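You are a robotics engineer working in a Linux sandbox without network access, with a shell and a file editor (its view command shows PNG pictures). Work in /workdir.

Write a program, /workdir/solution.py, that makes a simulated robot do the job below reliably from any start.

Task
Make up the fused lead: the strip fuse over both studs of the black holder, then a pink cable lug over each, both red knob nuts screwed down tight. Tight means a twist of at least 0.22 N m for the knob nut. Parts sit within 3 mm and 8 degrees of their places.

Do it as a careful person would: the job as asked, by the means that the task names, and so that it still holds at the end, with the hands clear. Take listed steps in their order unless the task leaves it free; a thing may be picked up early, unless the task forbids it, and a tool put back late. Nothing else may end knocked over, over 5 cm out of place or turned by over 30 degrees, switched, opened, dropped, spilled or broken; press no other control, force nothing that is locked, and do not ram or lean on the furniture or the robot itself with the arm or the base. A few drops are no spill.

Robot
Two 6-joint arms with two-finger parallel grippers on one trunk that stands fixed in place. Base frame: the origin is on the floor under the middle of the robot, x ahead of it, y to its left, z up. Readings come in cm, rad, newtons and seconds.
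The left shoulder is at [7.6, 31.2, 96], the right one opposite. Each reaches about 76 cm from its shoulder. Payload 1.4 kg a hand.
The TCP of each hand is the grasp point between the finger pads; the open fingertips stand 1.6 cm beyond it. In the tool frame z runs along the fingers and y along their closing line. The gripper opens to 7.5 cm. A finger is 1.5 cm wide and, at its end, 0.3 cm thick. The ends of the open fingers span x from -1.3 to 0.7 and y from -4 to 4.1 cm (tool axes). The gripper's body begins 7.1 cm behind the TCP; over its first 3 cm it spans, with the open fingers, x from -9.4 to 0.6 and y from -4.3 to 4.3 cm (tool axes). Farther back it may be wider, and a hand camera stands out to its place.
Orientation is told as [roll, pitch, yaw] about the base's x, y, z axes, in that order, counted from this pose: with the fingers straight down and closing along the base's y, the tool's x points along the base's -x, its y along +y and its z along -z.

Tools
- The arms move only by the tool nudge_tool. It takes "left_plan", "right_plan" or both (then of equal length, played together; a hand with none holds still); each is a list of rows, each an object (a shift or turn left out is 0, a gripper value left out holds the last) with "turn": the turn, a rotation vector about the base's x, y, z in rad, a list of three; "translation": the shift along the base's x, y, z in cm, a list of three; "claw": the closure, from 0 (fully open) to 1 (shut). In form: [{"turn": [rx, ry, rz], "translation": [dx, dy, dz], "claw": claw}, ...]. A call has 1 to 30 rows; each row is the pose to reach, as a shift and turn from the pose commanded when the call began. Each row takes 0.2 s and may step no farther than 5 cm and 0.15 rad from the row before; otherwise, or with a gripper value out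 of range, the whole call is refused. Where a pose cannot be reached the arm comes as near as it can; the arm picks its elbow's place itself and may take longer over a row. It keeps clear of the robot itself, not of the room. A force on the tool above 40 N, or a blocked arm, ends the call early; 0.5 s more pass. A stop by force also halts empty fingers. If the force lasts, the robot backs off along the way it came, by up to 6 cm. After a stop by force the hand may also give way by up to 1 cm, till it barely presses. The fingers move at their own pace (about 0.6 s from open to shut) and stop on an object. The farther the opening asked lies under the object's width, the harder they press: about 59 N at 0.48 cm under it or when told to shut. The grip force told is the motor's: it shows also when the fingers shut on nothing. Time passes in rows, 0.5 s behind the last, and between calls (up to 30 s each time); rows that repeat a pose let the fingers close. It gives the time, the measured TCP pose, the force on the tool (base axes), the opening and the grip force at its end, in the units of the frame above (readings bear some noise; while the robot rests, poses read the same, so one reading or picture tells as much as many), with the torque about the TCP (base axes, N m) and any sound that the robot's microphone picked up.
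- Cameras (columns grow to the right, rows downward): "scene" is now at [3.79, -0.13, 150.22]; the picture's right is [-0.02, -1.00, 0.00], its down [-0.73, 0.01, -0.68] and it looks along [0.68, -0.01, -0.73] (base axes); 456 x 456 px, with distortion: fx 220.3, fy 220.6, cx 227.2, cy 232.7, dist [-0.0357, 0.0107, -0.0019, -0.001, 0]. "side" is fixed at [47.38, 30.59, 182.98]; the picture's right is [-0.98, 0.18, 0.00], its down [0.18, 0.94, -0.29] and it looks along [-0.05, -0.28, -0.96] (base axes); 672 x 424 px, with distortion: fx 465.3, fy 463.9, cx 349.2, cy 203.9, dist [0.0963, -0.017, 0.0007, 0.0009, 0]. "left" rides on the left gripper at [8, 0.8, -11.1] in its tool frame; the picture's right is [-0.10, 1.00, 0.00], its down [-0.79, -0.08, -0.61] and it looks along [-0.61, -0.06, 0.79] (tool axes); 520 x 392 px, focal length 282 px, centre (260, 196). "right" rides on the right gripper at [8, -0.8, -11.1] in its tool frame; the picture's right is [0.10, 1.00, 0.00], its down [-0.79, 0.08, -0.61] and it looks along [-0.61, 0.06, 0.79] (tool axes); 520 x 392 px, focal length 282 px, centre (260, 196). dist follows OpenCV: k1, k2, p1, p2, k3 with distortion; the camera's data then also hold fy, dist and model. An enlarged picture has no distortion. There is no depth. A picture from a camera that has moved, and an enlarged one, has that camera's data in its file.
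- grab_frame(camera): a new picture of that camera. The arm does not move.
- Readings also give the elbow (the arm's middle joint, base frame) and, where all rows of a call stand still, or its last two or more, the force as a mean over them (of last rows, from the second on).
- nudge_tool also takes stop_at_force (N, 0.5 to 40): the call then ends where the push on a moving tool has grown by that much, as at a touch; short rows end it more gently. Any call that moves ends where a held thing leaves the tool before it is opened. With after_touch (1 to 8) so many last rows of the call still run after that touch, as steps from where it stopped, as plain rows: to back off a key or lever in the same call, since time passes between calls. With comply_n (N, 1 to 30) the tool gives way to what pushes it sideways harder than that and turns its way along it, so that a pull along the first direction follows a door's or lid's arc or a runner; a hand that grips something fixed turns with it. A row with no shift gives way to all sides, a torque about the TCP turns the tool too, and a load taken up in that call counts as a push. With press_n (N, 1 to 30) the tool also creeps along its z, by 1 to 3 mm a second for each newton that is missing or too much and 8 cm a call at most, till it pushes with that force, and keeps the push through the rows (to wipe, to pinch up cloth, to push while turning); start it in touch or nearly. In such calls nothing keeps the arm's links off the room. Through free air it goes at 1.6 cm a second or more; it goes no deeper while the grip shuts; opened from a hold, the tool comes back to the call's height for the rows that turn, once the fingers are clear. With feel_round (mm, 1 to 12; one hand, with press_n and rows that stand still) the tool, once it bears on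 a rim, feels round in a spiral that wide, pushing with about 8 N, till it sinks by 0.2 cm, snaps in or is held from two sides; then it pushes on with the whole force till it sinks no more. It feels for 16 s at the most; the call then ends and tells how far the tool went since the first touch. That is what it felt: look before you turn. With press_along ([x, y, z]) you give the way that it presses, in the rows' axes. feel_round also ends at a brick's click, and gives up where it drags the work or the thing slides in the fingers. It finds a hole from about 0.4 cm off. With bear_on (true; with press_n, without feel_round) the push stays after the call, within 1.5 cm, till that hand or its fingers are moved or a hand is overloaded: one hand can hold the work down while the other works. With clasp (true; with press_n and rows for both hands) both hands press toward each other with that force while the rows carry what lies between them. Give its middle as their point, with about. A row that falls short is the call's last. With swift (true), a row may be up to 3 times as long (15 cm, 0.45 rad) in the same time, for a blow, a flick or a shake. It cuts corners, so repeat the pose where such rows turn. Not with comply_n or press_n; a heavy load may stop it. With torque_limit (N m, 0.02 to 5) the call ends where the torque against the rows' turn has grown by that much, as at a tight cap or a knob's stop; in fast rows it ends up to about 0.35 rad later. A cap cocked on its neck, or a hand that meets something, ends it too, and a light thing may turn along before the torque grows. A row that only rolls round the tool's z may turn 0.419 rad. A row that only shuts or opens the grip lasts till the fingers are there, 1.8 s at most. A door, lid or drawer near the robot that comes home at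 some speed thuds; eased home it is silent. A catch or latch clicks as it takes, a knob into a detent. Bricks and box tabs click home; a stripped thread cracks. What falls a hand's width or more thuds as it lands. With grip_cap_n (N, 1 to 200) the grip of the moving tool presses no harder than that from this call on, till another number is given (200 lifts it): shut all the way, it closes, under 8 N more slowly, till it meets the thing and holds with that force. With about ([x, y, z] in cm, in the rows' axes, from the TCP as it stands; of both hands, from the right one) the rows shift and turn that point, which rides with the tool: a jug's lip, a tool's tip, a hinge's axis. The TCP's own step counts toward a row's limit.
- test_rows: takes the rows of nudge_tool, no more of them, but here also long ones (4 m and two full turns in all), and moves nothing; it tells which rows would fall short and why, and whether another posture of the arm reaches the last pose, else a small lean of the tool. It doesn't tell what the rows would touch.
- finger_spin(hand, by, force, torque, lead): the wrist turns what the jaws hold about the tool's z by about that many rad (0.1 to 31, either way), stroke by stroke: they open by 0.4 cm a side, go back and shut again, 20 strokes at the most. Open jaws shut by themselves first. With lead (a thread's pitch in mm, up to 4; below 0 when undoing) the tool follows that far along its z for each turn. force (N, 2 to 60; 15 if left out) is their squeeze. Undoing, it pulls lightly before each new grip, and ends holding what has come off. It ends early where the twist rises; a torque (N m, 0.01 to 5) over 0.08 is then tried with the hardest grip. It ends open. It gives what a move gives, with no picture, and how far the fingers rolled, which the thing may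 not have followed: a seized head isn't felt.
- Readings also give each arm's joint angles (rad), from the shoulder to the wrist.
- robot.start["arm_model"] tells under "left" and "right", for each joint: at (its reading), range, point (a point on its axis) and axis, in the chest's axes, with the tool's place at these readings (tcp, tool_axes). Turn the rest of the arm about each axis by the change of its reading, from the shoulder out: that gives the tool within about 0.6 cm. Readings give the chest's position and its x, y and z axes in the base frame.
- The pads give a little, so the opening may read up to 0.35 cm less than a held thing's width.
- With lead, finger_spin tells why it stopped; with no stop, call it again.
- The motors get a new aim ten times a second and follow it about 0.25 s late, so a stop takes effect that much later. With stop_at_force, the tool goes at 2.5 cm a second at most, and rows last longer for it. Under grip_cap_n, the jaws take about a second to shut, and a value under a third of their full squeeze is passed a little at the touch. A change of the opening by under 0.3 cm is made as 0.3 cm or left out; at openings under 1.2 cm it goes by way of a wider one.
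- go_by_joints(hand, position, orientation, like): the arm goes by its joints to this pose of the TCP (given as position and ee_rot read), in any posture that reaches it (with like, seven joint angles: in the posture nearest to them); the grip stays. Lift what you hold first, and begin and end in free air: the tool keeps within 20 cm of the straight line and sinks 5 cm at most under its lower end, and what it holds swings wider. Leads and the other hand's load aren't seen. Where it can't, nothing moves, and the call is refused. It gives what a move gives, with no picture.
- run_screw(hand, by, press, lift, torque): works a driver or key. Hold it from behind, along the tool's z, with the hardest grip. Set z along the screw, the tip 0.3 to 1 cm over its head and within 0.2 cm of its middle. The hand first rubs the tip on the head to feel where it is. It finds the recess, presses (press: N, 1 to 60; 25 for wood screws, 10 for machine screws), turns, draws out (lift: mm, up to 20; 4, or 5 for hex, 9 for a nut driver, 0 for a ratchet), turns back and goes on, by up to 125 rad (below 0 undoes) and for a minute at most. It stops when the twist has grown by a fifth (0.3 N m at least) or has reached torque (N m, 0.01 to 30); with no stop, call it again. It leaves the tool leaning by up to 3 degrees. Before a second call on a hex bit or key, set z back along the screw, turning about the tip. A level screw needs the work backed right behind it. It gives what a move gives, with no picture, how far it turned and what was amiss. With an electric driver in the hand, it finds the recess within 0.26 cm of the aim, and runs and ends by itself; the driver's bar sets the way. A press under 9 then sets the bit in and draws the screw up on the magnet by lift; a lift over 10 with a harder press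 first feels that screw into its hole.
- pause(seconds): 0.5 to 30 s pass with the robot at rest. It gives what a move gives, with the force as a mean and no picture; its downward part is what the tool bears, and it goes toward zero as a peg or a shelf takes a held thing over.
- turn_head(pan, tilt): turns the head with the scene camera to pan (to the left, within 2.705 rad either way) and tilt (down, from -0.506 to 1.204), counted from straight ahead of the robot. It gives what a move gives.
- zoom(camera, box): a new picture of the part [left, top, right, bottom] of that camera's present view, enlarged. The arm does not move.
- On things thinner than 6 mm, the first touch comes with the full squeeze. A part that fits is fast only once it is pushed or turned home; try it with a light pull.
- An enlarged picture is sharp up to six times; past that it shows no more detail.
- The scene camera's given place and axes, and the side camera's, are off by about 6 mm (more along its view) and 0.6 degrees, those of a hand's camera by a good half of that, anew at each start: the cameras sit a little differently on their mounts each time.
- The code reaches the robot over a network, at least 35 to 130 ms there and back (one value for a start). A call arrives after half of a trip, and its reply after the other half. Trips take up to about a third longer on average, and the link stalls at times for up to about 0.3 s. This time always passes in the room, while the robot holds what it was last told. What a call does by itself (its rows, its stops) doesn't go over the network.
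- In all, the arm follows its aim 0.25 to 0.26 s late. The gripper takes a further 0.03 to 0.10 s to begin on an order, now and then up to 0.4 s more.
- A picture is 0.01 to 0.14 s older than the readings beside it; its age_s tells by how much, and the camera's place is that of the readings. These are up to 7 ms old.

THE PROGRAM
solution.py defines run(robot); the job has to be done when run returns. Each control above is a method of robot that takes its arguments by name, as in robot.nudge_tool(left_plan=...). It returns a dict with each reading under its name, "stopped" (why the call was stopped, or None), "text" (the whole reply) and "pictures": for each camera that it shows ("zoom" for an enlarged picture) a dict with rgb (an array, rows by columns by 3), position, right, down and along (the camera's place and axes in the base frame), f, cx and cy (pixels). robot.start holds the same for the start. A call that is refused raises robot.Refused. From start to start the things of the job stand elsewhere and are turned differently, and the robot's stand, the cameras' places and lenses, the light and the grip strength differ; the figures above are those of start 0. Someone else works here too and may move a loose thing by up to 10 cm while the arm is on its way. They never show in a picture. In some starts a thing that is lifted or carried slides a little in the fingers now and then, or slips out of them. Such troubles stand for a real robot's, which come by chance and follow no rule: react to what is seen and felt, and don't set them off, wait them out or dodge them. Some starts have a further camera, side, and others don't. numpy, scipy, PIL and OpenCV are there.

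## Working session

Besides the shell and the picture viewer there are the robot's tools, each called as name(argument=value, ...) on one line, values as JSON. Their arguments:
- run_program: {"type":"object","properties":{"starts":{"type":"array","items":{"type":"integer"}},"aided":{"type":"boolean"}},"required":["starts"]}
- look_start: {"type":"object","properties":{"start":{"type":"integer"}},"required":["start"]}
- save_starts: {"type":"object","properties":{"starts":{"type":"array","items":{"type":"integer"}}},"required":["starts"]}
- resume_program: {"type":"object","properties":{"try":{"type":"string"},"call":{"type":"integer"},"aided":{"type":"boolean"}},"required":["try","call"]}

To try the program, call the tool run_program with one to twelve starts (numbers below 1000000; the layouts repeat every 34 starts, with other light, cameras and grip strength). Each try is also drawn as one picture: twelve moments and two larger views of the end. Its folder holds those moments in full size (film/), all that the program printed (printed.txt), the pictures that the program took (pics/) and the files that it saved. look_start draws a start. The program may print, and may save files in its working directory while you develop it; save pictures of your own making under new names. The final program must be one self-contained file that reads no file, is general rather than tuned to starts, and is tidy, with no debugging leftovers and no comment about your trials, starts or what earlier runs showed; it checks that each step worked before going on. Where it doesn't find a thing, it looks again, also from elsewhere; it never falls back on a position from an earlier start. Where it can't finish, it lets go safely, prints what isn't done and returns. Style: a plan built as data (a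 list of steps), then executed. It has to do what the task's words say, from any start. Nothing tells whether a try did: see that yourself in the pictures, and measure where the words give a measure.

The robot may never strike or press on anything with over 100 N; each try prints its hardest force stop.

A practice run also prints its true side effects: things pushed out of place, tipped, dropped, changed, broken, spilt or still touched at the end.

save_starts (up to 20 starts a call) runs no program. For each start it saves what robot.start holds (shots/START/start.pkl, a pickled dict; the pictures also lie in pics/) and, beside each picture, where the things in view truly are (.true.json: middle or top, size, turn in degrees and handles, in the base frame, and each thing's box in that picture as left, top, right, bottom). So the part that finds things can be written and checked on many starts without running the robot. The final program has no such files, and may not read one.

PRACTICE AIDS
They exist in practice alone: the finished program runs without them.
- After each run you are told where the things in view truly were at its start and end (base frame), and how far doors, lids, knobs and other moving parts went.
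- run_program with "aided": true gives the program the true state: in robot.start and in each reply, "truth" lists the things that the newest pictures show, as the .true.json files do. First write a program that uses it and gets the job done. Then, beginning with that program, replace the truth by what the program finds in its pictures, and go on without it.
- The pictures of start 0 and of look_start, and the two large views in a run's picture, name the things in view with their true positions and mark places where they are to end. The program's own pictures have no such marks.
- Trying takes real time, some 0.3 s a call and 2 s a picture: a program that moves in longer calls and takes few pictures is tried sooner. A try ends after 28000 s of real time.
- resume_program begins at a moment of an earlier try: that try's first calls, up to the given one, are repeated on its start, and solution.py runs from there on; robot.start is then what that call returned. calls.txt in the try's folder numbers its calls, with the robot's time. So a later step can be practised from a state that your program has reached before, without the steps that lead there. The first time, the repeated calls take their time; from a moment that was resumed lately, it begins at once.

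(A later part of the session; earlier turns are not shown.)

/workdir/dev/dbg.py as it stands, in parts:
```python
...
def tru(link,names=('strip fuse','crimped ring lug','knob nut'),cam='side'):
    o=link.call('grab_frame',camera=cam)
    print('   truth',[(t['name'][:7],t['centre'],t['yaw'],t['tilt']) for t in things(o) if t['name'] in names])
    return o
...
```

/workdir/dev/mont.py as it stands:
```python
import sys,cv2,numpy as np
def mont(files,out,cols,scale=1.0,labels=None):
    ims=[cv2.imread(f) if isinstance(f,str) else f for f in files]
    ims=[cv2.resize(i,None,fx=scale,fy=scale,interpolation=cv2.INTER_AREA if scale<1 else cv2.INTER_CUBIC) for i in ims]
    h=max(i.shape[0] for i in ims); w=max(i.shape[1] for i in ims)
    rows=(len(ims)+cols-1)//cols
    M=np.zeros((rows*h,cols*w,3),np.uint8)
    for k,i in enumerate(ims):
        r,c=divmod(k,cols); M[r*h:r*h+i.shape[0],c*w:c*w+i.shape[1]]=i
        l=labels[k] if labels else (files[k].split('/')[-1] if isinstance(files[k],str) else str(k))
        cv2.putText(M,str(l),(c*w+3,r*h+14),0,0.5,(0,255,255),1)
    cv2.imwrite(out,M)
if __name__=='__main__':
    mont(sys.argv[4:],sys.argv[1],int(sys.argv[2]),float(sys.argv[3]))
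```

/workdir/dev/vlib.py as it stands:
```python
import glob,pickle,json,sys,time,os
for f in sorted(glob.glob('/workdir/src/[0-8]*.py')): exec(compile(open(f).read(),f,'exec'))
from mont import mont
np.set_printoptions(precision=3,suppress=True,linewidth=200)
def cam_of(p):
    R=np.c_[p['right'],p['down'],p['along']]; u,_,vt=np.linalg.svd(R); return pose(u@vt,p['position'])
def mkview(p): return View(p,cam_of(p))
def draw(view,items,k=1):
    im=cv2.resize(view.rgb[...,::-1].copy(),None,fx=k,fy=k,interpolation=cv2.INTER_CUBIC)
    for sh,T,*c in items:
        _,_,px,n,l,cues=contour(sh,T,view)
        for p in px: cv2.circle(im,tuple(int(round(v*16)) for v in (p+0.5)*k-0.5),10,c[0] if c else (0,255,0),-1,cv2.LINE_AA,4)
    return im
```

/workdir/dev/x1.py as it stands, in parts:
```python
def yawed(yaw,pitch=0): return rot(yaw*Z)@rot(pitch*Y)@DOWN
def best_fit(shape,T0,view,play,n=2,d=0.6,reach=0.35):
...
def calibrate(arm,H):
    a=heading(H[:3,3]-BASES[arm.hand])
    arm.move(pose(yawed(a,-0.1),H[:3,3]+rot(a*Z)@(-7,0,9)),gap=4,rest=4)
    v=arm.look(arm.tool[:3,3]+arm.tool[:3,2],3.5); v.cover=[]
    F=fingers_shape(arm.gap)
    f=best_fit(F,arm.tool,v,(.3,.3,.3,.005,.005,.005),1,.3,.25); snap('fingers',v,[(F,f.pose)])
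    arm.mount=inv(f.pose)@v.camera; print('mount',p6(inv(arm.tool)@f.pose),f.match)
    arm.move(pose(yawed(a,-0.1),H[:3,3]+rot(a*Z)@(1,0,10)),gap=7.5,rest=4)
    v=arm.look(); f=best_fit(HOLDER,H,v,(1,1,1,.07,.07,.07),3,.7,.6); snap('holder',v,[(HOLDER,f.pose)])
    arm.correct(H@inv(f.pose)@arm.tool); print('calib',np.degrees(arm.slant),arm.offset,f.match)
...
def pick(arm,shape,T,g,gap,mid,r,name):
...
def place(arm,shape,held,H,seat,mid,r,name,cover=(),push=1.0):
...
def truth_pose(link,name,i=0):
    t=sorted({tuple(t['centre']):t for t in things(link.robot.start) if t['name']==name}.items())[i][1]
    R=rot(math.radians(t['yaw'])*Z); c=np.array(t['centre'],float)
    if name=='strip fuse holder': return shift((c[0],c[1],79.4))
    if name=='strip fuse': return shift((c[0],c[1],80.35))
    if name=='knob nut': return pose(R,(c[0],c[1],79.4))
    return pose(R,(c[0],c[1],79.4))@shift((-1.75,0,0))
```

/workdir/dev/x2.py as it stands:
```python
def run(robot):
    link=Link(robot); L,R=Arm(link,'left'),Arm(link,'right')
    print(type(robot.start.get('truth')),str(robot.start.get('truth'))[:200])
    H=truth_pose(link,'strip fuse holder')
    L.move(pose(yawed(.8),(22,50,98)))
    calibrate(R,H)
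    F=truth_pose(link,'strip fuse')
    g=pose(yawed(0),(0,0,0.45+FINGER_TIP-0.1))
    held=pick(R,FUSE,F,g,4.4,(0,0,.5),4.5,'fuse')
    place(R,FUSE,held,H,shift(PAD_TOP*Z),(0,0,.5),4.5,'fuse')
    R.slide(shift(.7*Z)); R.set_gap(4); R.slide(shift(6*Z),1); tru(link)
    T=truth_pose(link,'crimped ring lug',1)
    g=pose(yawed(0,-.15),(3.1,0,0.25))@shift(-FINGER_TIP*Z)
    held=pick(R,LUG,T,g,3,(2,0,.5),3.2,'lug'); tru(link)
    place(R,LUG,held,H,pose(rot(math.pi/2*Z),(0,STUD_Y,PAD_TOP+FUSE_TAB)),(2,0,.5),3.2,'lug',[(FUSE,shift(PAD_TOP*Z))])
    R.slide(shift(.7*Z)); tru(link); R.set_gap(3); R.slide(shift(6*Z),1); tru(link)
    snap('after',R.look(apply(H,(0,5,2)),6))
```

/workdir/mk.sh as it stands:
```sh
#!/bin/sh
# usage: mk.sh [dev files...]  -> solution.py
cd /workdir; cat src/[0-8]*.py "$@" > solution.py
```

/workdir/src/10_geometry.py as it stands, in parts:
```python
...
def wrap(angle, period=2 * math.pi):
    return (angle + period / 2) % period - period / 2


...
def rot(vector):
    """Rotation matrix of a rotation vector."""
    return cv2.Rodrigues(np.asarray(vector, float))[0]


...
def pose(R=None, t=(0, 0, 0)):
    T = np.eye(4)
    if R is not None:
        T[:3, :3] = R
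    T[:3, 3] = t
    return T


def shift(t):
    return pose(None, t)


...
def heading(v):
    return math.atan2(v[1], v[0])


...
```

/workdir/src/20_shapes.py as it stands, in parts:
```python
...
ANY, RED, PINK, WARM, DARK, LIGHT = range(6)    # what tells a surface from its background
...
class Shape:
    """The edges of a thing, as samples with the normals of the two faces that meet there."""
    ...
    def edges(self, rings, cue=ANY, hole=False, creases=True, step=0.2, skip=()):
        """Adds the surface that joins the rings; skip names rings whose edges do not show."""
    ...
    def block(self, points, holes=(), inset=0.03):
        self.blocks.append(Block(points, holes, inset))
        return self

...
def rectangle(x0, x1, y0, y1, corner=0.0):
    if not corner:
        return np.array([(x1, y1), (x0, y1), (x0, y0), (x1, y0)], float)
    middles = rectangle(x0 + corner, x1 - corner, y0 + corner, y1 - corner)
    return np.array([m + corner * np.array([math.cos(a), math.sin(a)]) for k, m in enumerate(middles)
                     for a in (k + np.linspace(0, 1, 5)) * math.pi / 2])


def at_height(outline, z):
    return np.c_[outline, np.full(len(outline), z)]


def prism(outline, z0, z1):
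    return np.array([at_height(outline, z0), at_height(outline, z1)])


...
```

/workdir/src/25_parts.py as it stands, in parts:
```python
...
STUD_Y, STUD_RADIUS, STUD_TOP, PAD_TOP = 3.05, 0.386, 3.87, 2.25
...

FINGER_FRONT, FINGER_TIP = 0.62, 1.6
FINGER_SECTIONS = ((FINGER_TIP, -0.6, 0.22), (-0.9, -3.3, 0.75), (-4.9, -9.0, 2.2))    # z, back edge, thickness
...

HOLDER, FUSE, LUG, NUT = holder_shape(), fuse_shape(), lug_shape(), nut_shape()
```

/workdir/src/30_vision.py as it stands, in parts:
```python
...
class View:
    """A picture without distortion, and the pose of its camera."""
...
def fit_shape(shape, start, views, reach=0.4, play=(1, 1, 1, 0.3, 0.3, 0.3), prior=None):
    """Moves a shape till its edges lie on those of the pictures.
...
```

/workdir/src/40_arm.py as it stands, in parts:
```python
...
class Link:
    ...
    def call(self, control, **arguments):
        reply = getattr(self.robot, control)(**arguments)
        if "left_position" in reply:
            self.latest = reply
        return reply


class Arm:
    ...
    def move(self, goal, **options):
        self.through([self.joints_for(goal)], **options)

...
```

View /workdir/dev/m1.png

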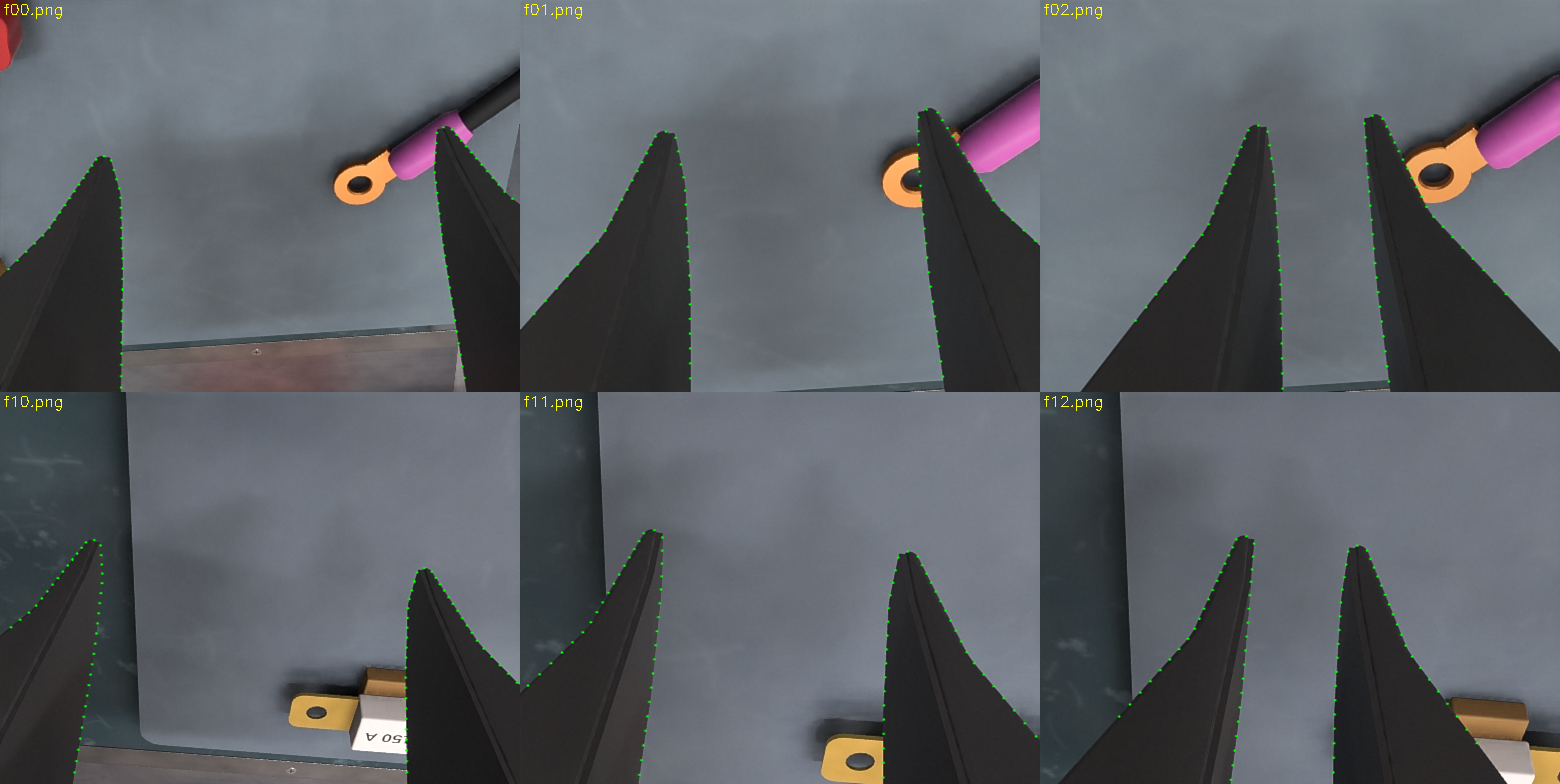

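```bash
cd /workdir && python3 - <<'E'
import re
s=open('src/25_parts.py').read()
a=s.index('FINGER_FRONT, FINGER_TIP'); b=s.index('HOLDER, FUSE, LUG, NUT')
s=s[:a]+'''FINGER_FRONT, FINGER_TIP = 0.56, 1.64
FINGER_SECTIONS = (    # z, back edge, inner face, outer face
    (FINGER_TIP, -0.5, 0, 0.277), (0.4, -1.69, 0, 0.5), (-1.09, -2.99, 0.08, 0.766),
    (-3.0, -5.09, 0.276, 1.566), (-4.9, -9.0, 0.6, 2.4))


def finger_rings(side, gap):
    return [at_height(rectangle(back, FINGER_FRONT, *sorted(side * (gap / 2 + np.array(faces)))), z)
            for z, back, *faces in FINGER_SECTIONS]


def fingers_shape(gap):
    """Both fingers in the tool frame; only their ends give edges."""
    shape = Shape()
    for side in (-1, 1):
        rings = finger_rings(side, gap)
        shape.edges(rings[:4], DARK, creases=False, step=0.25, skip=(1, 2, 3))
        for pair in zip(rings, rings[1:]):
            shape.block(pair)
    return shape.block(prism(rectangle(-9.4, FINGER_FRONT, -5.5, 5.5), -10, -7.1))


'''+s[b:]
open('src/25_parts.py','w').write(s)
E
cd dev && cat > c4.py <<'E'
from vlib import *
for d in sorted(glob.glob('../runs/011_*')):
    for h in('left','right'):
        o=''
        for f in sorted(glob.glob(f'{d}/d*_{h}_*.pkl')):
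            p=pickle.load(open(f,'rb')); v=View(p,p['camera']); F=fingers_shape(float(f.split('_')[-1][:-4]))
            r=max((fit_shape(F,shift(v.camera[:3,2]*k),[v],.6,(.3,.3,.3,.005,.005,.005),np.eye(4)) for k in(-.5,0,.5)),key=lambda f:f.match)
            o+=f' {r.pose[:3,3].round(2)} {r.match:.2f}'
        print(o)
E
python3 c4.py
cd .. && python3 - <<'E'
s=open('dev/x1.py').read()
s=s.replace("H[:3,3]+rot(a*Z)@(-7,0,9)),gap=4","H[:3,3]+(-9,12*np.sign(-a),9)),gap=5")
s=s.replace("f=best_fit(F,arm.tool,v,(.3,.3,.3,.005,.005,.005),1,.3,.25)","f=fit_shape(F,arm.tool,[v],.6,(.3,.3,.3,.005,.005,.005))")
s=s.replace("yawed(a,-0.1),H[:3,3]+rot(a*Z)@(1,0,10)","yawed(a,-0.3),H[:3,3]+rot(a*Z)@(-1,0,10)")
open('dev/x1.py','w').write(s)
s=open('dev/x2.py').read()
s=s.replace("g=pose(yawed(0),(0,0,0.45+FINGER_TIP-0.1))","g=pose(yawed(0,-.3),(0,0,0.45))@shift(-FINGER_TIP*Z)")
s=s.replace("yawed(0,-.15),(3.1,0,0.25)","yawed(0,-.4),(3.1,0,0.35)")
s=s.replace("    print(type(robot.start.get('truth')),str(robot.start.get('truth'))[:200])\n","")
open('dev/x2.py','w').write(s)
E
./mk.sh dev/dbg.py dev/x1.py dev/x2.py
```

```text
 [-0.13  0.26  0.18] 0.78 [-0.14  0.26  0.22] 0.73 [-0.11  0.26  0.16] 0.72
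 [-0.68  0.01  0.22] 0.54 [-0.71  0.01  0.26] 0.65 [-0.67  0.01  0.2 ] 0.72
 [-0.03 -0.03  0.08] 0.75 [-0.02 -0.03  0.06] 0.63 [-0.03 -0.03  0.08] 0.67
 [ 0.33 -0.09 -0.59] 0.53 [ 0.35 -0.1  -0.61] 0.49 [ 0.35 -0.1  -0.6 ] 0.54
 [-0.31  0.02  0.27] 0.70 [-0.3   0.02  0.27] 0.71 [-0.29  0.02  0.25] 0.71
 [-0.28 -0.09  0.18] 0.52 [-0.27 -0.09  0.16] 0.54 [-0.25 -0.09  0.12] 0.65
 [ 0.72 -0.17 -0.4 ] 0.72 [ 0.72 -0.16 -0.39] 0.72 [ 0.73 -0.16 -0.39] 0.76
 [0.01 0.09 0.11] 0.49 [0.02 0.09 0.09] 0.50 [0.02 0.09 0.08] 0.58
 [ 0.09  0.3  -0.42] 0.76 [ 0.09  0.3  -0.41] 0.72 [ 0.1   0.31 -0.43] 0.73
 [-0.04  0.06  0.14] 0.42 [-0.03  0.06  0.14] 0.52 [-0.01  0.05  0.11] 0.63
 [ 0.31  0.37 -0.07] 0.71 [ 0.31  0.37 -0.06] 0.65 [ 0.36  0.37 -0.16] 0.72
 [-0.01 -0.18 -0.21] 0.73 [-0.   -0.18 -0.21] 0.70 [ 0.06 -0.18 -0.31] 0.75
```

run_program(starts=[24], aided=true)

```text
start 24: the program crashed; ended at 99 s after 65 calls; force stops 0; side effects: none; picture: runs/012_start24/film.png
truly, at the start (base frame, cm): strip fuse middle [44.5, -17.0, 80.9], turned -90.0 degrees; crimped ring lug middle [36.7, 3.0, 80.0], turned 90.0 degrees; crimped ring lug middle [32.9, -16.2, 80.0], turned 30.0 degrees; knob nut middle [39.3, 20.5, 80.6], turned -43.0 degrees; knob nut middle [27.1, 5.3, 80.6], turned 32.0 degrees; short power cable middle [42.4, -10.6, 79.9]; short power cable middle [36.8, 14.0, 79.9]; fused lead pallet middle [37.0, 2.0, 79.1], turned -90.0 degrees; strip fuse holder middle [42.5, 2.0, 81.3], turned -90.0 degrees; direction switch middle [61.1, 24.1, 82.6], slid to 0.0 (shut 0.0, open 0.9); electric screwdriver middle [61.5, 23.8, 80.2], turned -83.0 degrees; screwdriver cord middle [68.6, -16.8, 78.5]
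truly, at the end (base frame, cm): strip fuse middle [42.6, 1.9, 82.2], turned -90.0 degrees; crimped ring lug middle [36.6, 6.7, 80.8], turned 59.0 degrees; crimped ring lug middle [32.9, -16.2, 80.0], turned 30.0 degrees; knob nut middle [39.3, 20.5, 80.6], turned -43.0 degrees; knob nut middle [27.1, 5.3, 80.6], turned 32.0 degrees; strip fuse holder middle [42.5, 2.0, 81.3], turned -90.0 degrees; short power cable middle [42.4, 16.0, 80.3]; fused lead pallet middle [37.0, 2.0, 79.1], turned -90.0 degrees; short power cable middle [42.4, -10.6, 79.9]; direction switch middle [61.1, 24.1, 82.6], slid to 0.0 (shut 0.0, open 0.9); electric screwdriver middle [61.5, 23.8, 80.2], turned -83.0 degrees; screwdriver trigger middle [63.1, 28.7, 80.2], turned to -0.0 degrees (shut 0.0, open 6.0); torque ring middle [60.0, 33.8, 80.2], turned to -0.0 degrees (shut -60.0, open 60.0); screwdriver bit middle [59.5, 37.9, 80.2], turned to -0.0 degrees (shut 0.0, open 360.0); air screwdriver bit middle [65.5, 35.1, 78.8], turned to -0.0 degrees (shut 0.0, open 360.0); small panel lug middle [73.0, 25.9, 78.2], turned -171.0 degrees
truly, parts that move: direction switch slides from 0 (shut) to 9 (open) mm: 0 at the start, 0 to 0 on the way, 0 at the end; screwdriver bit turns from 0 (shut) to 360 (open) degrees: -0 at the start, -0 to -0 on the way, -0 at the end; torque ring turns from -60 (shut) to 60 (open) degrees: -0 at the start, -0 to -0 on the way, -0 at the end; screwdriver trigger turns from 0 (shut) to 6 (open) degrees: -0 at the start, -0 to -0 on the way, -0 at the end; air screwdriver bit turns from 0 (shut) to 360 (open) degrees: -0 at the start, -0 to -0 on the way, -0 at the end
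 cal [-1.96  0.71  1.04] [-0.01 -0.31 -0.31]
fuse over seat [0.02 0.03 2.23] [ 0.06  0.39 -0.  ] top 1.62 m 0.59 0.64 cal [-2.01  0.78  1.06] [-0.03 -0.29 -0.3 ]
  down [0.08 0.12 1.73] [ 0.28  0.1  -0.04] [ 4.5  5.  -0.1] [0.01 0.09 0.08]
  down [0.09 0.08 1.15] [ 0.44 -0.01 -0.04] [3.6 5.  0.6] [0.   0.07 0.08]
  down [0.06 0.1  0.59] [ 0.6  -0.18  0.02] [3.9 3.2 0.7] [-0.02  0.1   0.1 ]
  down [0.11 0.08 0.18] [ 0.7  -0.42 -0.05] [2.9 2.1 0.5] [-0.01  0.08  0.1 ]
fuse_down moved [-0.05 -0.    0.04] [ 0.11 -0.21  0.02] 0.51
   truth [('strip f', [42.6, 2.1, 82.2], -90.0, 0), ('crimped', [36.7, 3.0, 80.0], 90.0, 0), ('crimped', [32.9, -16.2, 80.0], 30.0, 0), ('knob nu', [39.3, 20.5, 80.6], -43.0, 0), ('knob nu', [27.1, 5.3, 80.6], 32.0, 0)]
lug moved [ 0.58  0.43 -0.26] [ 1.47 -0.68  0.13] 0.67
lug moved [ 0.02 -0.01  0.06] [-0.24  0.29  0.06] 0.55
grasp err [ 0.02  0.01 -0.09] [ 0.04  0.06 -0.14] [ 0.7  -2.69 -2.06 -4.29  2.61 -0.63]
gap 1.16 59.3
lug_held moved [ 0.2  -0.21  0.04] [-0.2  -0.12 -0.34] 0.67
   truth [('strip f', [42.6, 2.1, 82.2], -90.0, 0), ('crimped', [36.8, 3.1, 85.7], 89.0, 2), ('crimped', [32.9, -16.2, 80.0], 30.0, 0), ('knob nu', [39.3, 20.5, 80.6], -43.0, 0), ('knob nu', [27.1, 5.3, 80.6], 32.0, 0)]
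Traceback (most recent call last):
  File "solution.py", line 699, in run
    place(R,LUG,held,H,pose(rot(math.pi/2*Z),(0,STUD_Y,PAD_TOP+FUSE_TAB)),(2,0,.5),3.2,'lug',[(FUSE,shift(PAD_TOP*Z))])
    ~~~~~^^^^^^^^^^^^^^^^^^^^^^^^^^^^^^^^^^^^^^^^^^^^^^^^^^^^^^^^^^^^^^^^^^^^^^^^^^^^^^^^^^^^^^^^^^^^^^^^^^^^^^^^^^^^^^
  File "solution.py", line 662, in place
    arm.move(shift((top+4)*Z)@H@seat@inv(held),rest=2)
    ~~~~~~~~^^^^^^^^^^^^^^^^^^^^^^^^^^^^^^^^^^^^^^^^^^
  File "solution.py", line 553, in move
    self.through([self.joints_for(goal)], **options)
    ~~~~~~~~~~~~^^^^^^^^^^^^^^^^^^^^^^^^^^^^^^^^^^^^
  File "solution.py", line 550, in through
    self.play(path[1:] + path[-1:] * rest, **options)
    ~~~~~~~~~^^^^^^^^^^^^^^^^^^^^^^^^^^^^^^^^^^^^^^^^
  File "solution.py", line 536, in play
    raise Trouble(f"the {self.hand} arm was stopped: {reply['stopped'] or short[0]}")
<run_path>.Trouble: the right arm was stopped: stopped in row 5 (right hand): the held thing left the tool; the commanded pose is now the measured one
```

```bash
cd /workdir && head -20 runs/012_start24/printed.txt | cut -c1-200; tail -8 runs/012_start24/calls.txt | cut -c1-200; ls runs/012_start24/*.jpg; python3 dev/mont.py dev/m1.png 3 1.0 $(ls runs/012_start24/d0*.jpg | tail -9)
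```

```text
mount [-0.59  0.14  0.74] [ 0.21 -0.09  0.14] 0.6679501942836882
calib [-1.99  0.63  0.46] [ 0.3  -0.48 -0.2 ] 0.6472880862869119
fuse moved [ 0.45 -0.43 -0.16] [-0.63 -1.76 -0.4 ] 0.7
fuse moved [ 0.03 -0.    0.01] [ 0.01 -0.01 -0.04] 0.66
grasp err [-0.01 -0.04  0.02] [-0.1  -0.16  0.08] [ 4.03 -7.54 -0.54  4.8  -1.28  0.95]
gap 2.7 59.7
fuse_held moved [ 0.01 -0.04 -0.  ] [-0.33  0.21 -0.32] 0.66
fuse over seat [-0.36  0.22  3.11] [ 0.26 -0.48  0.78] top 1.62 m 0.57 0.6 cal [-1.96  0.71  1.04] [-0.01 -0.31 -0.31]
fuse over seat [0.02 0.03 2.23] [ 0.06  0.39 -0.  ] top 1.62 m 0.59 0.64 cal [-2.01  0.78  1.06] [-0.03 -0.29 -0.3 ]
  down [0.08 0.12 1.73] [ 0.28  0.1  -0.04] [ 4.5  5.  -0.1] [0.01 0.09 0.08]
  down [0.09 0.08 1.15] [ 0.44 -0.01 -0.04] [3.6 5.  0.6] [0.   0.07 0.08]
  down [0.06 0.1  0.59] [ 0.6  -0.18  0.02] [3.9 3.2 0.7] [-0.02  0.1   0.1 ]
  down [0.11 0.08 0.18] [ 0.7  -0.42 -0.05] [2.9 2.1 0.5] [-0.01  0.08  0.1 ]
fuse_down moved [-0.05 -0.    0.04] [ 0.11 -0.21  0.02] 0.51
   truth [('strip f', [42.6, 2.1, 82.2], -90.0, 0), ('crimped', [36.7, 3.0, 80.0], 90.0, 0), ('crimped', [32.9, -16.2, 80.0], 30.0, 0), ('knob nu', [39.3, 20.5, 80.6], -43.0, 0), ('knob nu', [27.1, 5.
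lug moved [ 0.58  0.43 -0.26] [ 1.47 -0.68  0.13] 0.67
lug moved [ 0.02 -0.01  0.06] [-0.24  0.29  0.06] 0.55
grasp err [ 0.02  0.01 -0.09] [ 0.04  0.06 -0.14] [ 0.7  -2.69 -2.06 -4.29  2.61 -0.63]
gap 1.16 59.3
lug_held moved [ 0.2  -0.21  0.04] [-0.2  -0.12 -0.34] 0.67
58 87.5 s nudge_tool
59 88.7 s nudge_tool
60 90.9 s nudge_tool
61 93.1 s nudge_tool
62 96.3 s nudge_tool
63 96.3 s zoom
64 96.6 s grab_frame
65 98.6 s nudge_tool
runs/012_start24/d001_fingers.jpg
runs/012_start24/d002_holder.jpg
runs/012_start24/d003_fuse.jpg
runs/012_start24/d004_fuse.jpg
runs/012_start24/d005_fuse_held.jpg
runs/012_start24/d006_holder.jpg
runs/012_start24/d007_fuse.jpg
runs/012_start24/d008_holder.jpg
runs/012_start24/d009_fuse.jpg
runs/012_start24/d010_fuse_down.jpg
runs/012_start24/d011_lug.jpg
runs/012_start24/d012_lug.jpg
runs/012_start24/d013_lug_held.jpg
```

View /workdir/dev/m1.png

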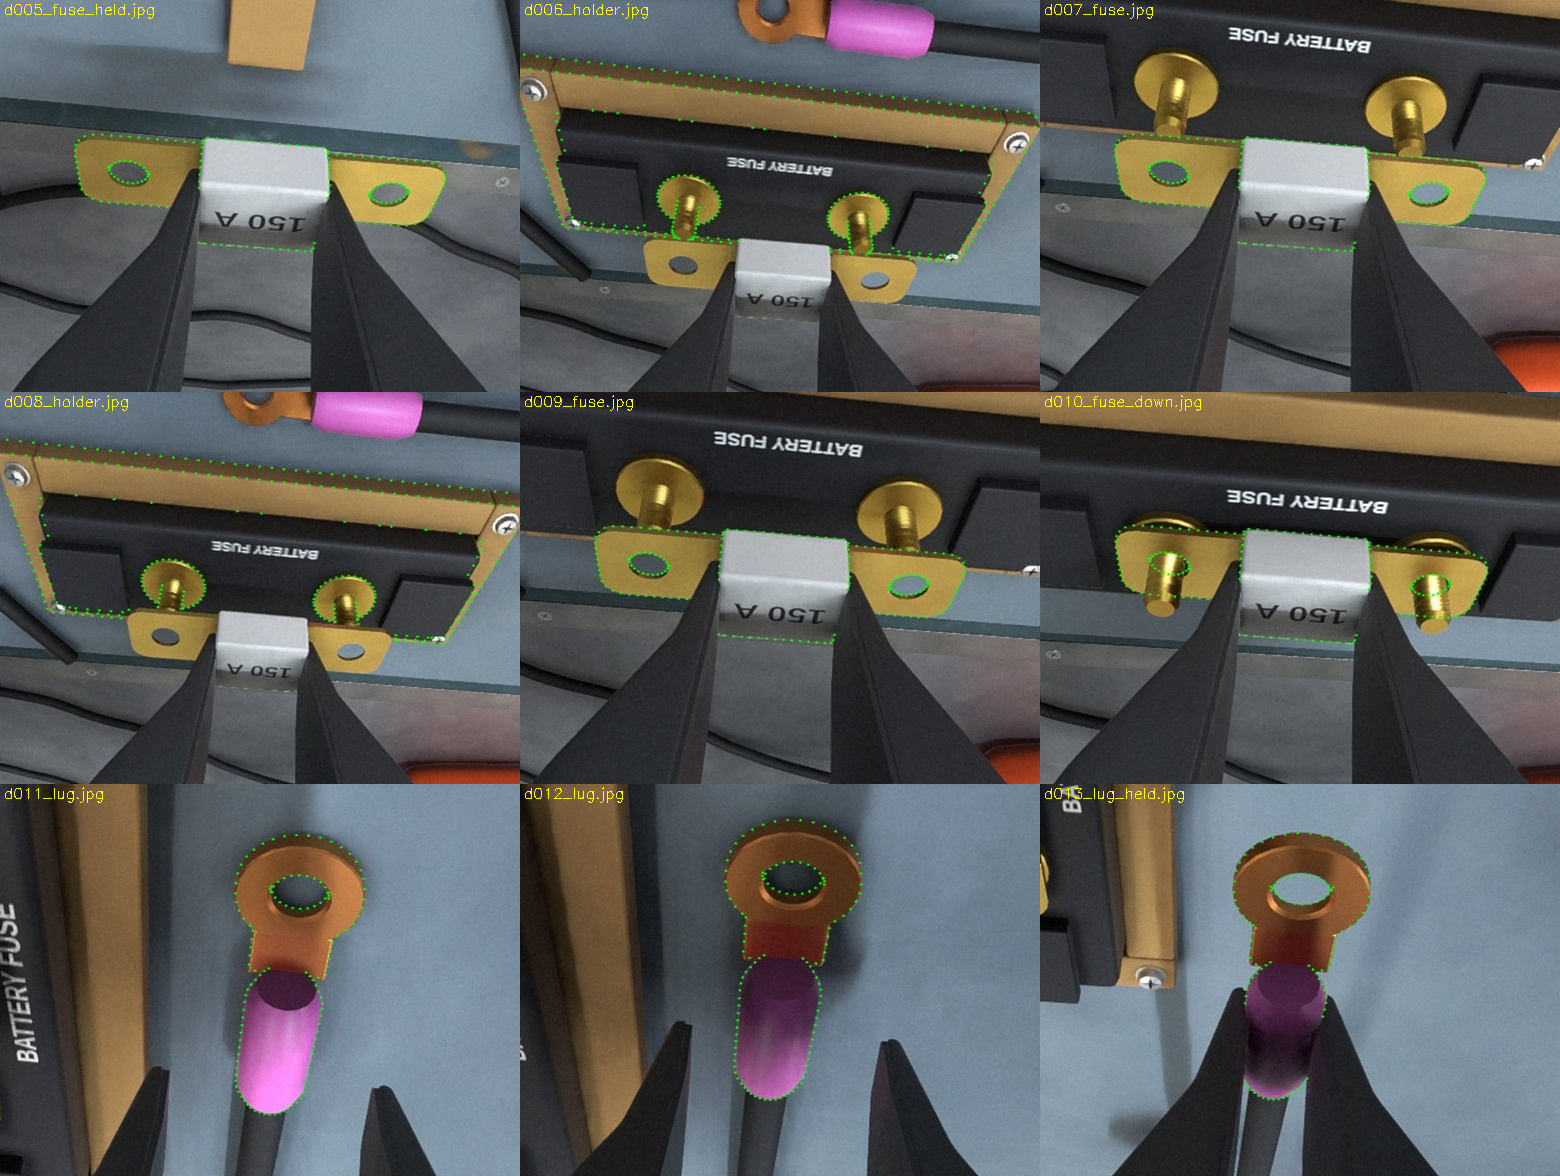

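```bash
cd /workdir && cat >> dev/x2.py <<'E'
    R.move(pose(yawed(-.3),(25,-40,95)))
    calibrate(L,H)
    T=truth_pose(link,'knob nut',0)
    yaw=wrap(heading(T[:3,0])+.6,math.pi/3)-.6; T=pose(rot(yaw*Z),T[:3,3])
    g=pose(yawed(0),(0,0,1.15))@shift(-FINGER_TIP*Z)
    held=pick(L,NUT,T,g,4.2,(0,0,1.2),2.2,'nut'); tru(link)
    seat=pose(rot(yaw*Z),(0,STUD_Y,STUD_TOP-.2))
    place(L,NUT,held,H,seat,(0,0,1.2),2.2,'nut',[(FUSE,shift(PAD_TOP*Z))],push=1.2)
    tru(link)
    for i in range(4):
        o=link.call('finger_spin',hand='left',by=6.28,force=15,torque=.3,lead=1.25)
        print([l for l in o['text'].split('\n') if not l.startswith(('right','left_j','left_e','chest','head'))]); tru(link,('knob nut','crimped ring lug'))
E
./mk.sh dev/dbg.py dev/x1.py dev/x2.py
```

```text
(no output)
```

run_program(starts=[58], aided=true)

```text
start 58: the program ran to its end; ended at 424 s after 141 calls; force stops 0; side effects: fh lug1 is still touched; fh knob2 is still touched; picture: runs/013_start58/film.png
truly, at the start (base frame, cm): strip fuse middle [44.5, -17.0, 80.9], turned -90.0 degrees; crimped ring lug middle [36.7, 3.0, 80.0], turned 90.0 degrees; crimped ring lug middle [32.9, -16.2, 80.0], turned 30.0 degrees; knob nut middle [39.3, 20.5, 80.6], turned -43.0 degrees; knob nut middle [27.1, 5.3, 80.6], turned 32.0 degrees; short power cable middle [36.8, 14.0, 79.9]; fused lead pallet middle [37.0, 2.0, 79.1], turned -90.0 degrees; short power cable middle [42.4, -10.6, 79.9]; strip fuse holder middle [42.5, 2.0, 81.3], turned -90.0 degrees; direction switch middle [61.1, 24.1, 82.6], slid to 0.0 (shut 0.0, open 0.9); electric screwdriver middle [61.5, 23.8, 80.2], turned -83.0 degrees
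truly, at the end (base frame, cm): strip fuse middle [42.4, 2.0, 82.2], turned -90.0 degrees; crimped ring lug middle [44.0, 6.1, 82.5], turned 42.0 degrees; crimped ring lug middle [32.9, -16.2, 80.0], turned 30.0 degrees; knob nut middle [39.3, 20.5, 80.6], turned -43.0 degrees; knob nut middle [42.5, 5.0, 84.1], turned -89.0 degrees; strip fuse holder middle [42.5, 2.0, 81.4], turned -90.0 degrees; fused lead pallet middle [37.0, 2.0, 79.1], turned -90.0 degrees; short power cable middle [51.8, 13.4, 80.0]; short power cable middle [42.4, -10.6, 79.9]; electric screwdriver middle [61.5, 23.8, 80.2], turned -83.0 degrees; direction switch middle [61.1, 24.1, 82.6], slid to 0.0 (shut 0.0, open 0.9); screwdriver trigger middle [63.1, 28.7, 80.2], turned to -0.0 degrees (shut 0.0, open 6.0); torque ring middle [60.0, 33.8, 80.2], turned to -0.0 degrees (shut -60.0, open 60.0); screwdriver cord middle [68.6, -16.8, 78.5]; wired front panel middle [78.6, 10.5, 79.6], turned -77.0 degrees; screwdriver bit middle [59.5, 37.9, 80.2], turned to -0.0 degrees (shut 0.0, open 360.0)
truly, parts that move: direction switch slides from 0 (shut) to 9 (open) mm: 0 at the start, 0 to 0 on the way, 0 at the end; screwdriver bit turns from 0 (shut) to 360 (open) degrees: -0 at the start, -0 to -0 on the way, -0 at the end; torque ring turns from -60 (shut) to 60 (open) degrees: -0 at the start, -0 to -0 on the way, -0 at the end; screwdriver trigger turns from 0 (shut) to 6 (open) degrees: -0 at the start, -0 to -0 on the way, -0 at the end; air screwdriver bit turns from 0 (shut) to 360 (open) degrees: -0 at the start, -0 to -0 on the way, -0 at the end
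  0.05  0.75] [-0.16  0.55  0.03] top 0.2 m 0.44 0.39 cal [-0.76  1.22  0.73] [ 0.13  0.43 -0.3 ]
  down [-0.02  0.01  0.29] [-0.16  0.43  0.03] [ 8.5 -5.1  0.7] [0.05 0.   0.03]
  down [ 0.05 -0.01 -0.06] [-0.16  0.2  -0.08] [ 7.4 -4.8  1. ] [0.07 0.01 0.02]
  down [ 0.11 -0.01 -0.29] [-0.17 -0.2  -0.19] [ 7.8 -4.2  1.4] [0.06 0.03 0.04]
  down [ 0.18 -0.03 -0.55] [-0.3  -0.49 -0.3 ] [ 6.3 -5.   1.2] [0.21 0.08 0.02]
nut_down moved [-0.06  0.02  0.03] [ 0.3  -0.35  5.  ] 0.38
   truth [('strip f', [42.4, 2.1, 82.3], -90.0, 1), ('crimped', [42.4, 6.9, 82.9], 89.0, 9), ('crimped', [32.9, -16.2, 80.0], 30.0, 0), ('knob nu', [39.3, 20.5, 80.6], -43.0, 0), ('knob nu', [42.4, 5.1, 84.2], 37.0, 2)]
['time: 253.5', 'left_position: [42.9, 6.67, 84.25]', 'left_force: [1.3, 2.6, 5.6]', 'left_mean force: [1.4, 2.26, 4.31]', 'left_wrist_torque: [-0.19, 0.09, 0.02]', 'left_finger_gap: 7.46', 'left_gripper_force: 0.1', 'fingers rolled: 2.025', 'strokes: 5']
   truth [('crimped', [43.9, 6.1, 82.5], 45.0, 21), ('crimped', [32.9, -16.2, 80.0], 30.0, 0), ('knob nu', [39.3, 20.5, 80.6], -43.0, 0), ('knob nu', [42.5, 5.0, 84.1], -86.0, 0)]
['time: 293.2', 'left_position: [43.89, 5.22, 83.98]', 'left_force: [2.8, -3.2, 2.5]', 'left_wrist_torque: [-0.03, 0.1, 0.04]', 'left_finger_gap: 2.52', 'left_gripper_force: 15.3', 'fingers rolled: 0.052', 'strokes: 3', 'stopped: the arm has no room for the strokes']
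   truth [('crimped', [43.9, 6.2, 82.5], 45.0, 22), ('crimped', [32.9, -16.1, 80.0], 30.0, 0), ('knob nu', [39.3, 20.5, 80.6], -43.0, 0), ('knob nu', [42.5, 5.0, 84.1], -86.0, 0)]
['time: 356.9', 'left_position: [43.08, 6.74, 84.16]', 'left_force: [2.2, 1.5, 4.5]', 'left_mean force: [0.87, 1.29, 3.9]', 'left_wrist_torque: [-0.15, 0.06, -0.02]', 'left_finger_gap: 7.48', 'left_gripper_force: 0.1', 'fingers rolled: 0.052', 'strokes: 3']
   truth [('crimped', [43.9, 6.1, 82.5], 43.0, 20), ('crimped', [32.9, -16.2, 80.0], 30.0, 0), ('knob nu', [39.3, 20.5, 80.6], -43.0, 0), ('knob nu', [42.5, 5.0, 84.1], -89.0, 0)]
['time: 423.4', 'left_position: [44.07, 4.99, 83.99]', 'left_force: [3.7, -3.0, 3.5]', 'left_mean force: [3.27, -2.05, 2.83]', 'left_wrist_torque: [-0.11, 0.0, 0.04]', 'left_finger_gap: 2.94', 'left_gripper_force: 9.1', 'fingers rolled: 0.035', 'strokes: 2', 'stopped: the grip shut on nothing']
   truth [('crimped', [44.0, 6.1, 82.5], 42.0, 21), ('crimped', [32.9, -16.2, 80.0], 30.0, 0), ('knob nu', [39.3, 20.5, 80.6], -43.0, 0), ('knob nu', [42.5, 5.0, 84.1], -89.0, 0)]
```

```bash
cd /workdir && cat runs/013_start58/printed.txt | cut -c1-230 | sed -n '15,45p'; ls runs/013_start58/*.jpg | wc -l; python3 dev/mont.py dev/m1.png 4 0.85 $(ls runs/013_start58/d0*.jpg | grep -v finger | tail -16)
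```

```text
   truth [('strip f', [42.6, 2.1, 82.2], -90.0, 0), ('crimped', [36.7, 3.0, 80.0], 90.0, 0), ('crimped', [32.9, -16.2, 80.0], 30.0, 0), ('knob nu', [39.3, 20.5, 80.6], -43.0, 0), ('knob nu', [27.1, 5.3, 80.6], 32.0, 0)]
lug moved [ 0.54  0.39 -0.22] [ 1.12 -0.52  0.18] 0.64
lug moved [ 0.03 -0.    0.02] [0.12 0.19 0.02] 0.56
grasp err [-0.05 -0.02 -0.03] [-0.06 -0.1   0.14] [ 0.58 -6.85 -0.52 -3.05  0.63 -2.61]
gap 1.13 59.7
lug_held moved [ 0.02 -0.05  0.01] [-0.2  -0.07 -0.34] 0.68
   truth [('strip f', [42.6, 2.1, 82.2], -90.0, 0), ('crimped', [36.7, 3.1, 85.7], 89.0, 2), ('crimped', [32.9, -16.2, 80.0], 30.0, 0), ('knob nu', [39.3, 20.5, 80.6], -43.0, 0), ('knob nu', [27.1, 5.3, 80.6], 32.0, 0)]
lug over seat [-0.47 -0.12  2.8 ] [-0.86 -0.98 -0.37] top 1.48 m 0.58 0.61 cal [-0.51 -0.26  0.78] [ 0.06 -0.7  -0.47]
lug over seat [ 0.15 -0.05  2.21] [ 0.3   1.35 -0.02] top 1.48 m 0.64 0.61 cal [-1.61 -0.18  0.82] [ 0.12 -0.47 -0.49]
lug over seat [0.03 0.07 1.96] [-0.17  0.69 -0.12] top 1.48 m 0.65 0.58 cal [-1.92 -0.26  0.83] [ 0.11 -0.39 -0.53]
lug over seat [0.06 0.06 2.11] [-0.11  0.03  0.29] top 1.48 m 0.65 0.59 cal [-2.04 -0.48  0.77] [ 0.08 -0.36 -0.55]
  down [ 0.13 -0.07  1.64] [-0.42 -0.31  0.15] [6.4 5.8 0.2] [-0.03  0.07  0.08]
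  down [ 0.11 -0.06  0.95] [-0.42 -0.31  0.15] [5.5 4.2 0.3] [0.   0.03 0.05]
  down [ 0.12 -0.03  0.48] [-0.53 -0.37  0.05] [ 5.   4.5 -0.1] [-0.03  0.06  0.06]
  down [ 0.12 -0.04 -0.03] [-0.58 -0.49  0.03] [4.4 3.9 0.2] [-0.02  0.04  0.06]
lug_down moved [-0.09  0.    0.17] [ 0.34  1.95 -0.33] 0.35
   truth [('strip f', [42.6, 2.1, 82.2], -90.0, 0), ('crimped', [42.5, 6.8, 82.6], 90.0, 1), ('crimped', [32.9, -16.2, 80.0], 30.0, 0), ('knob nu', [39.3, 20.5, 80.6], -43.0, 0), ('knob nu', [27.1, 5.3, 80.6], 32.0, 0)]
   truth [('strip f', [42.6, 2.1, 82.2], -90.0, 0), ('crimped', [42.5, 6.9, 82.9], 89.0, 8), ('crimped', [32.9, -16.2, 80.0], 30.0, 0), ('knob nu', [39.3, 20.5, 80.6], -43.0, 0), ('knob nu', [27.1, 5.3, 80.6], 32.0, 0)]
mount [ 0.31 -0.06 -0.96] [-0.06 -0.05  0.24] 0.4742186152044177
calib [-0.42  1.61  0.28] [ 0.02  0.41 -0.15] 0.49960047508739047
nut moved [ 0.13 -0.11 -0.42] [-0.57  0.56 -0.39] 0.48
nut moved [ 0.06 -0.01 -0.  ] [ 0.15  0.18 -0.12] 0.44
grasp err [0.04 0.08 0.03] [-0.09  0.25  0.04] [ 2.32 -7.36 -4.14  3.26 -1.9   5.4 ]
gap 2.65 60.4
nut_held moved [0.03 0.05 0.01] [ 0.07 -0.19  0.64] 0.41
   truth [('strip f', [42.6, 2.1, 82.2], -90.0, 0), ('crimped', [42.5, 6.9, 82.9], 89.0, 8), ('crimped', [32.9, -16.2, 80.0], 30.0, 0), ('knob nu', [39.3, 20.5, 80.6], -43.0, 0), ('knob nu', [26.6, 5.8, 86.6], 32.0, 2)]
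nut over seat [0.17 0.08 1.62] [ 0.16 -0.7   1.11] top 0.2 m 0.44 0.38 cal [-0.74  1.23  0.74] [ 0.13  0.41 -0.29]
nut over seat [-0.03  0.05  0.75] [-0.16  0.55  0.03] top 0.2 m 0.44 0.39 cal [-0.76  1.22  0.73] [ 0.13  0.43 -0.3 ]
  down [-0.02  0.01  0.29] [-0.16  0.43  0.03] [ 8.5 -5.1  0.7] [0.05 0.   0.03]
  down [ 0.05 -0.01 -0.06] [-0.16  0.2  -0.08] [ 7.4 -4.8  1. ] [0.07 0.01 0.02]
  down [ 0.11 -0.01 -0.29] [-0.17 -0.2  -0.19] [ 7.8 -4.2  1.4] [0.06 0.03 0.04]
33
```

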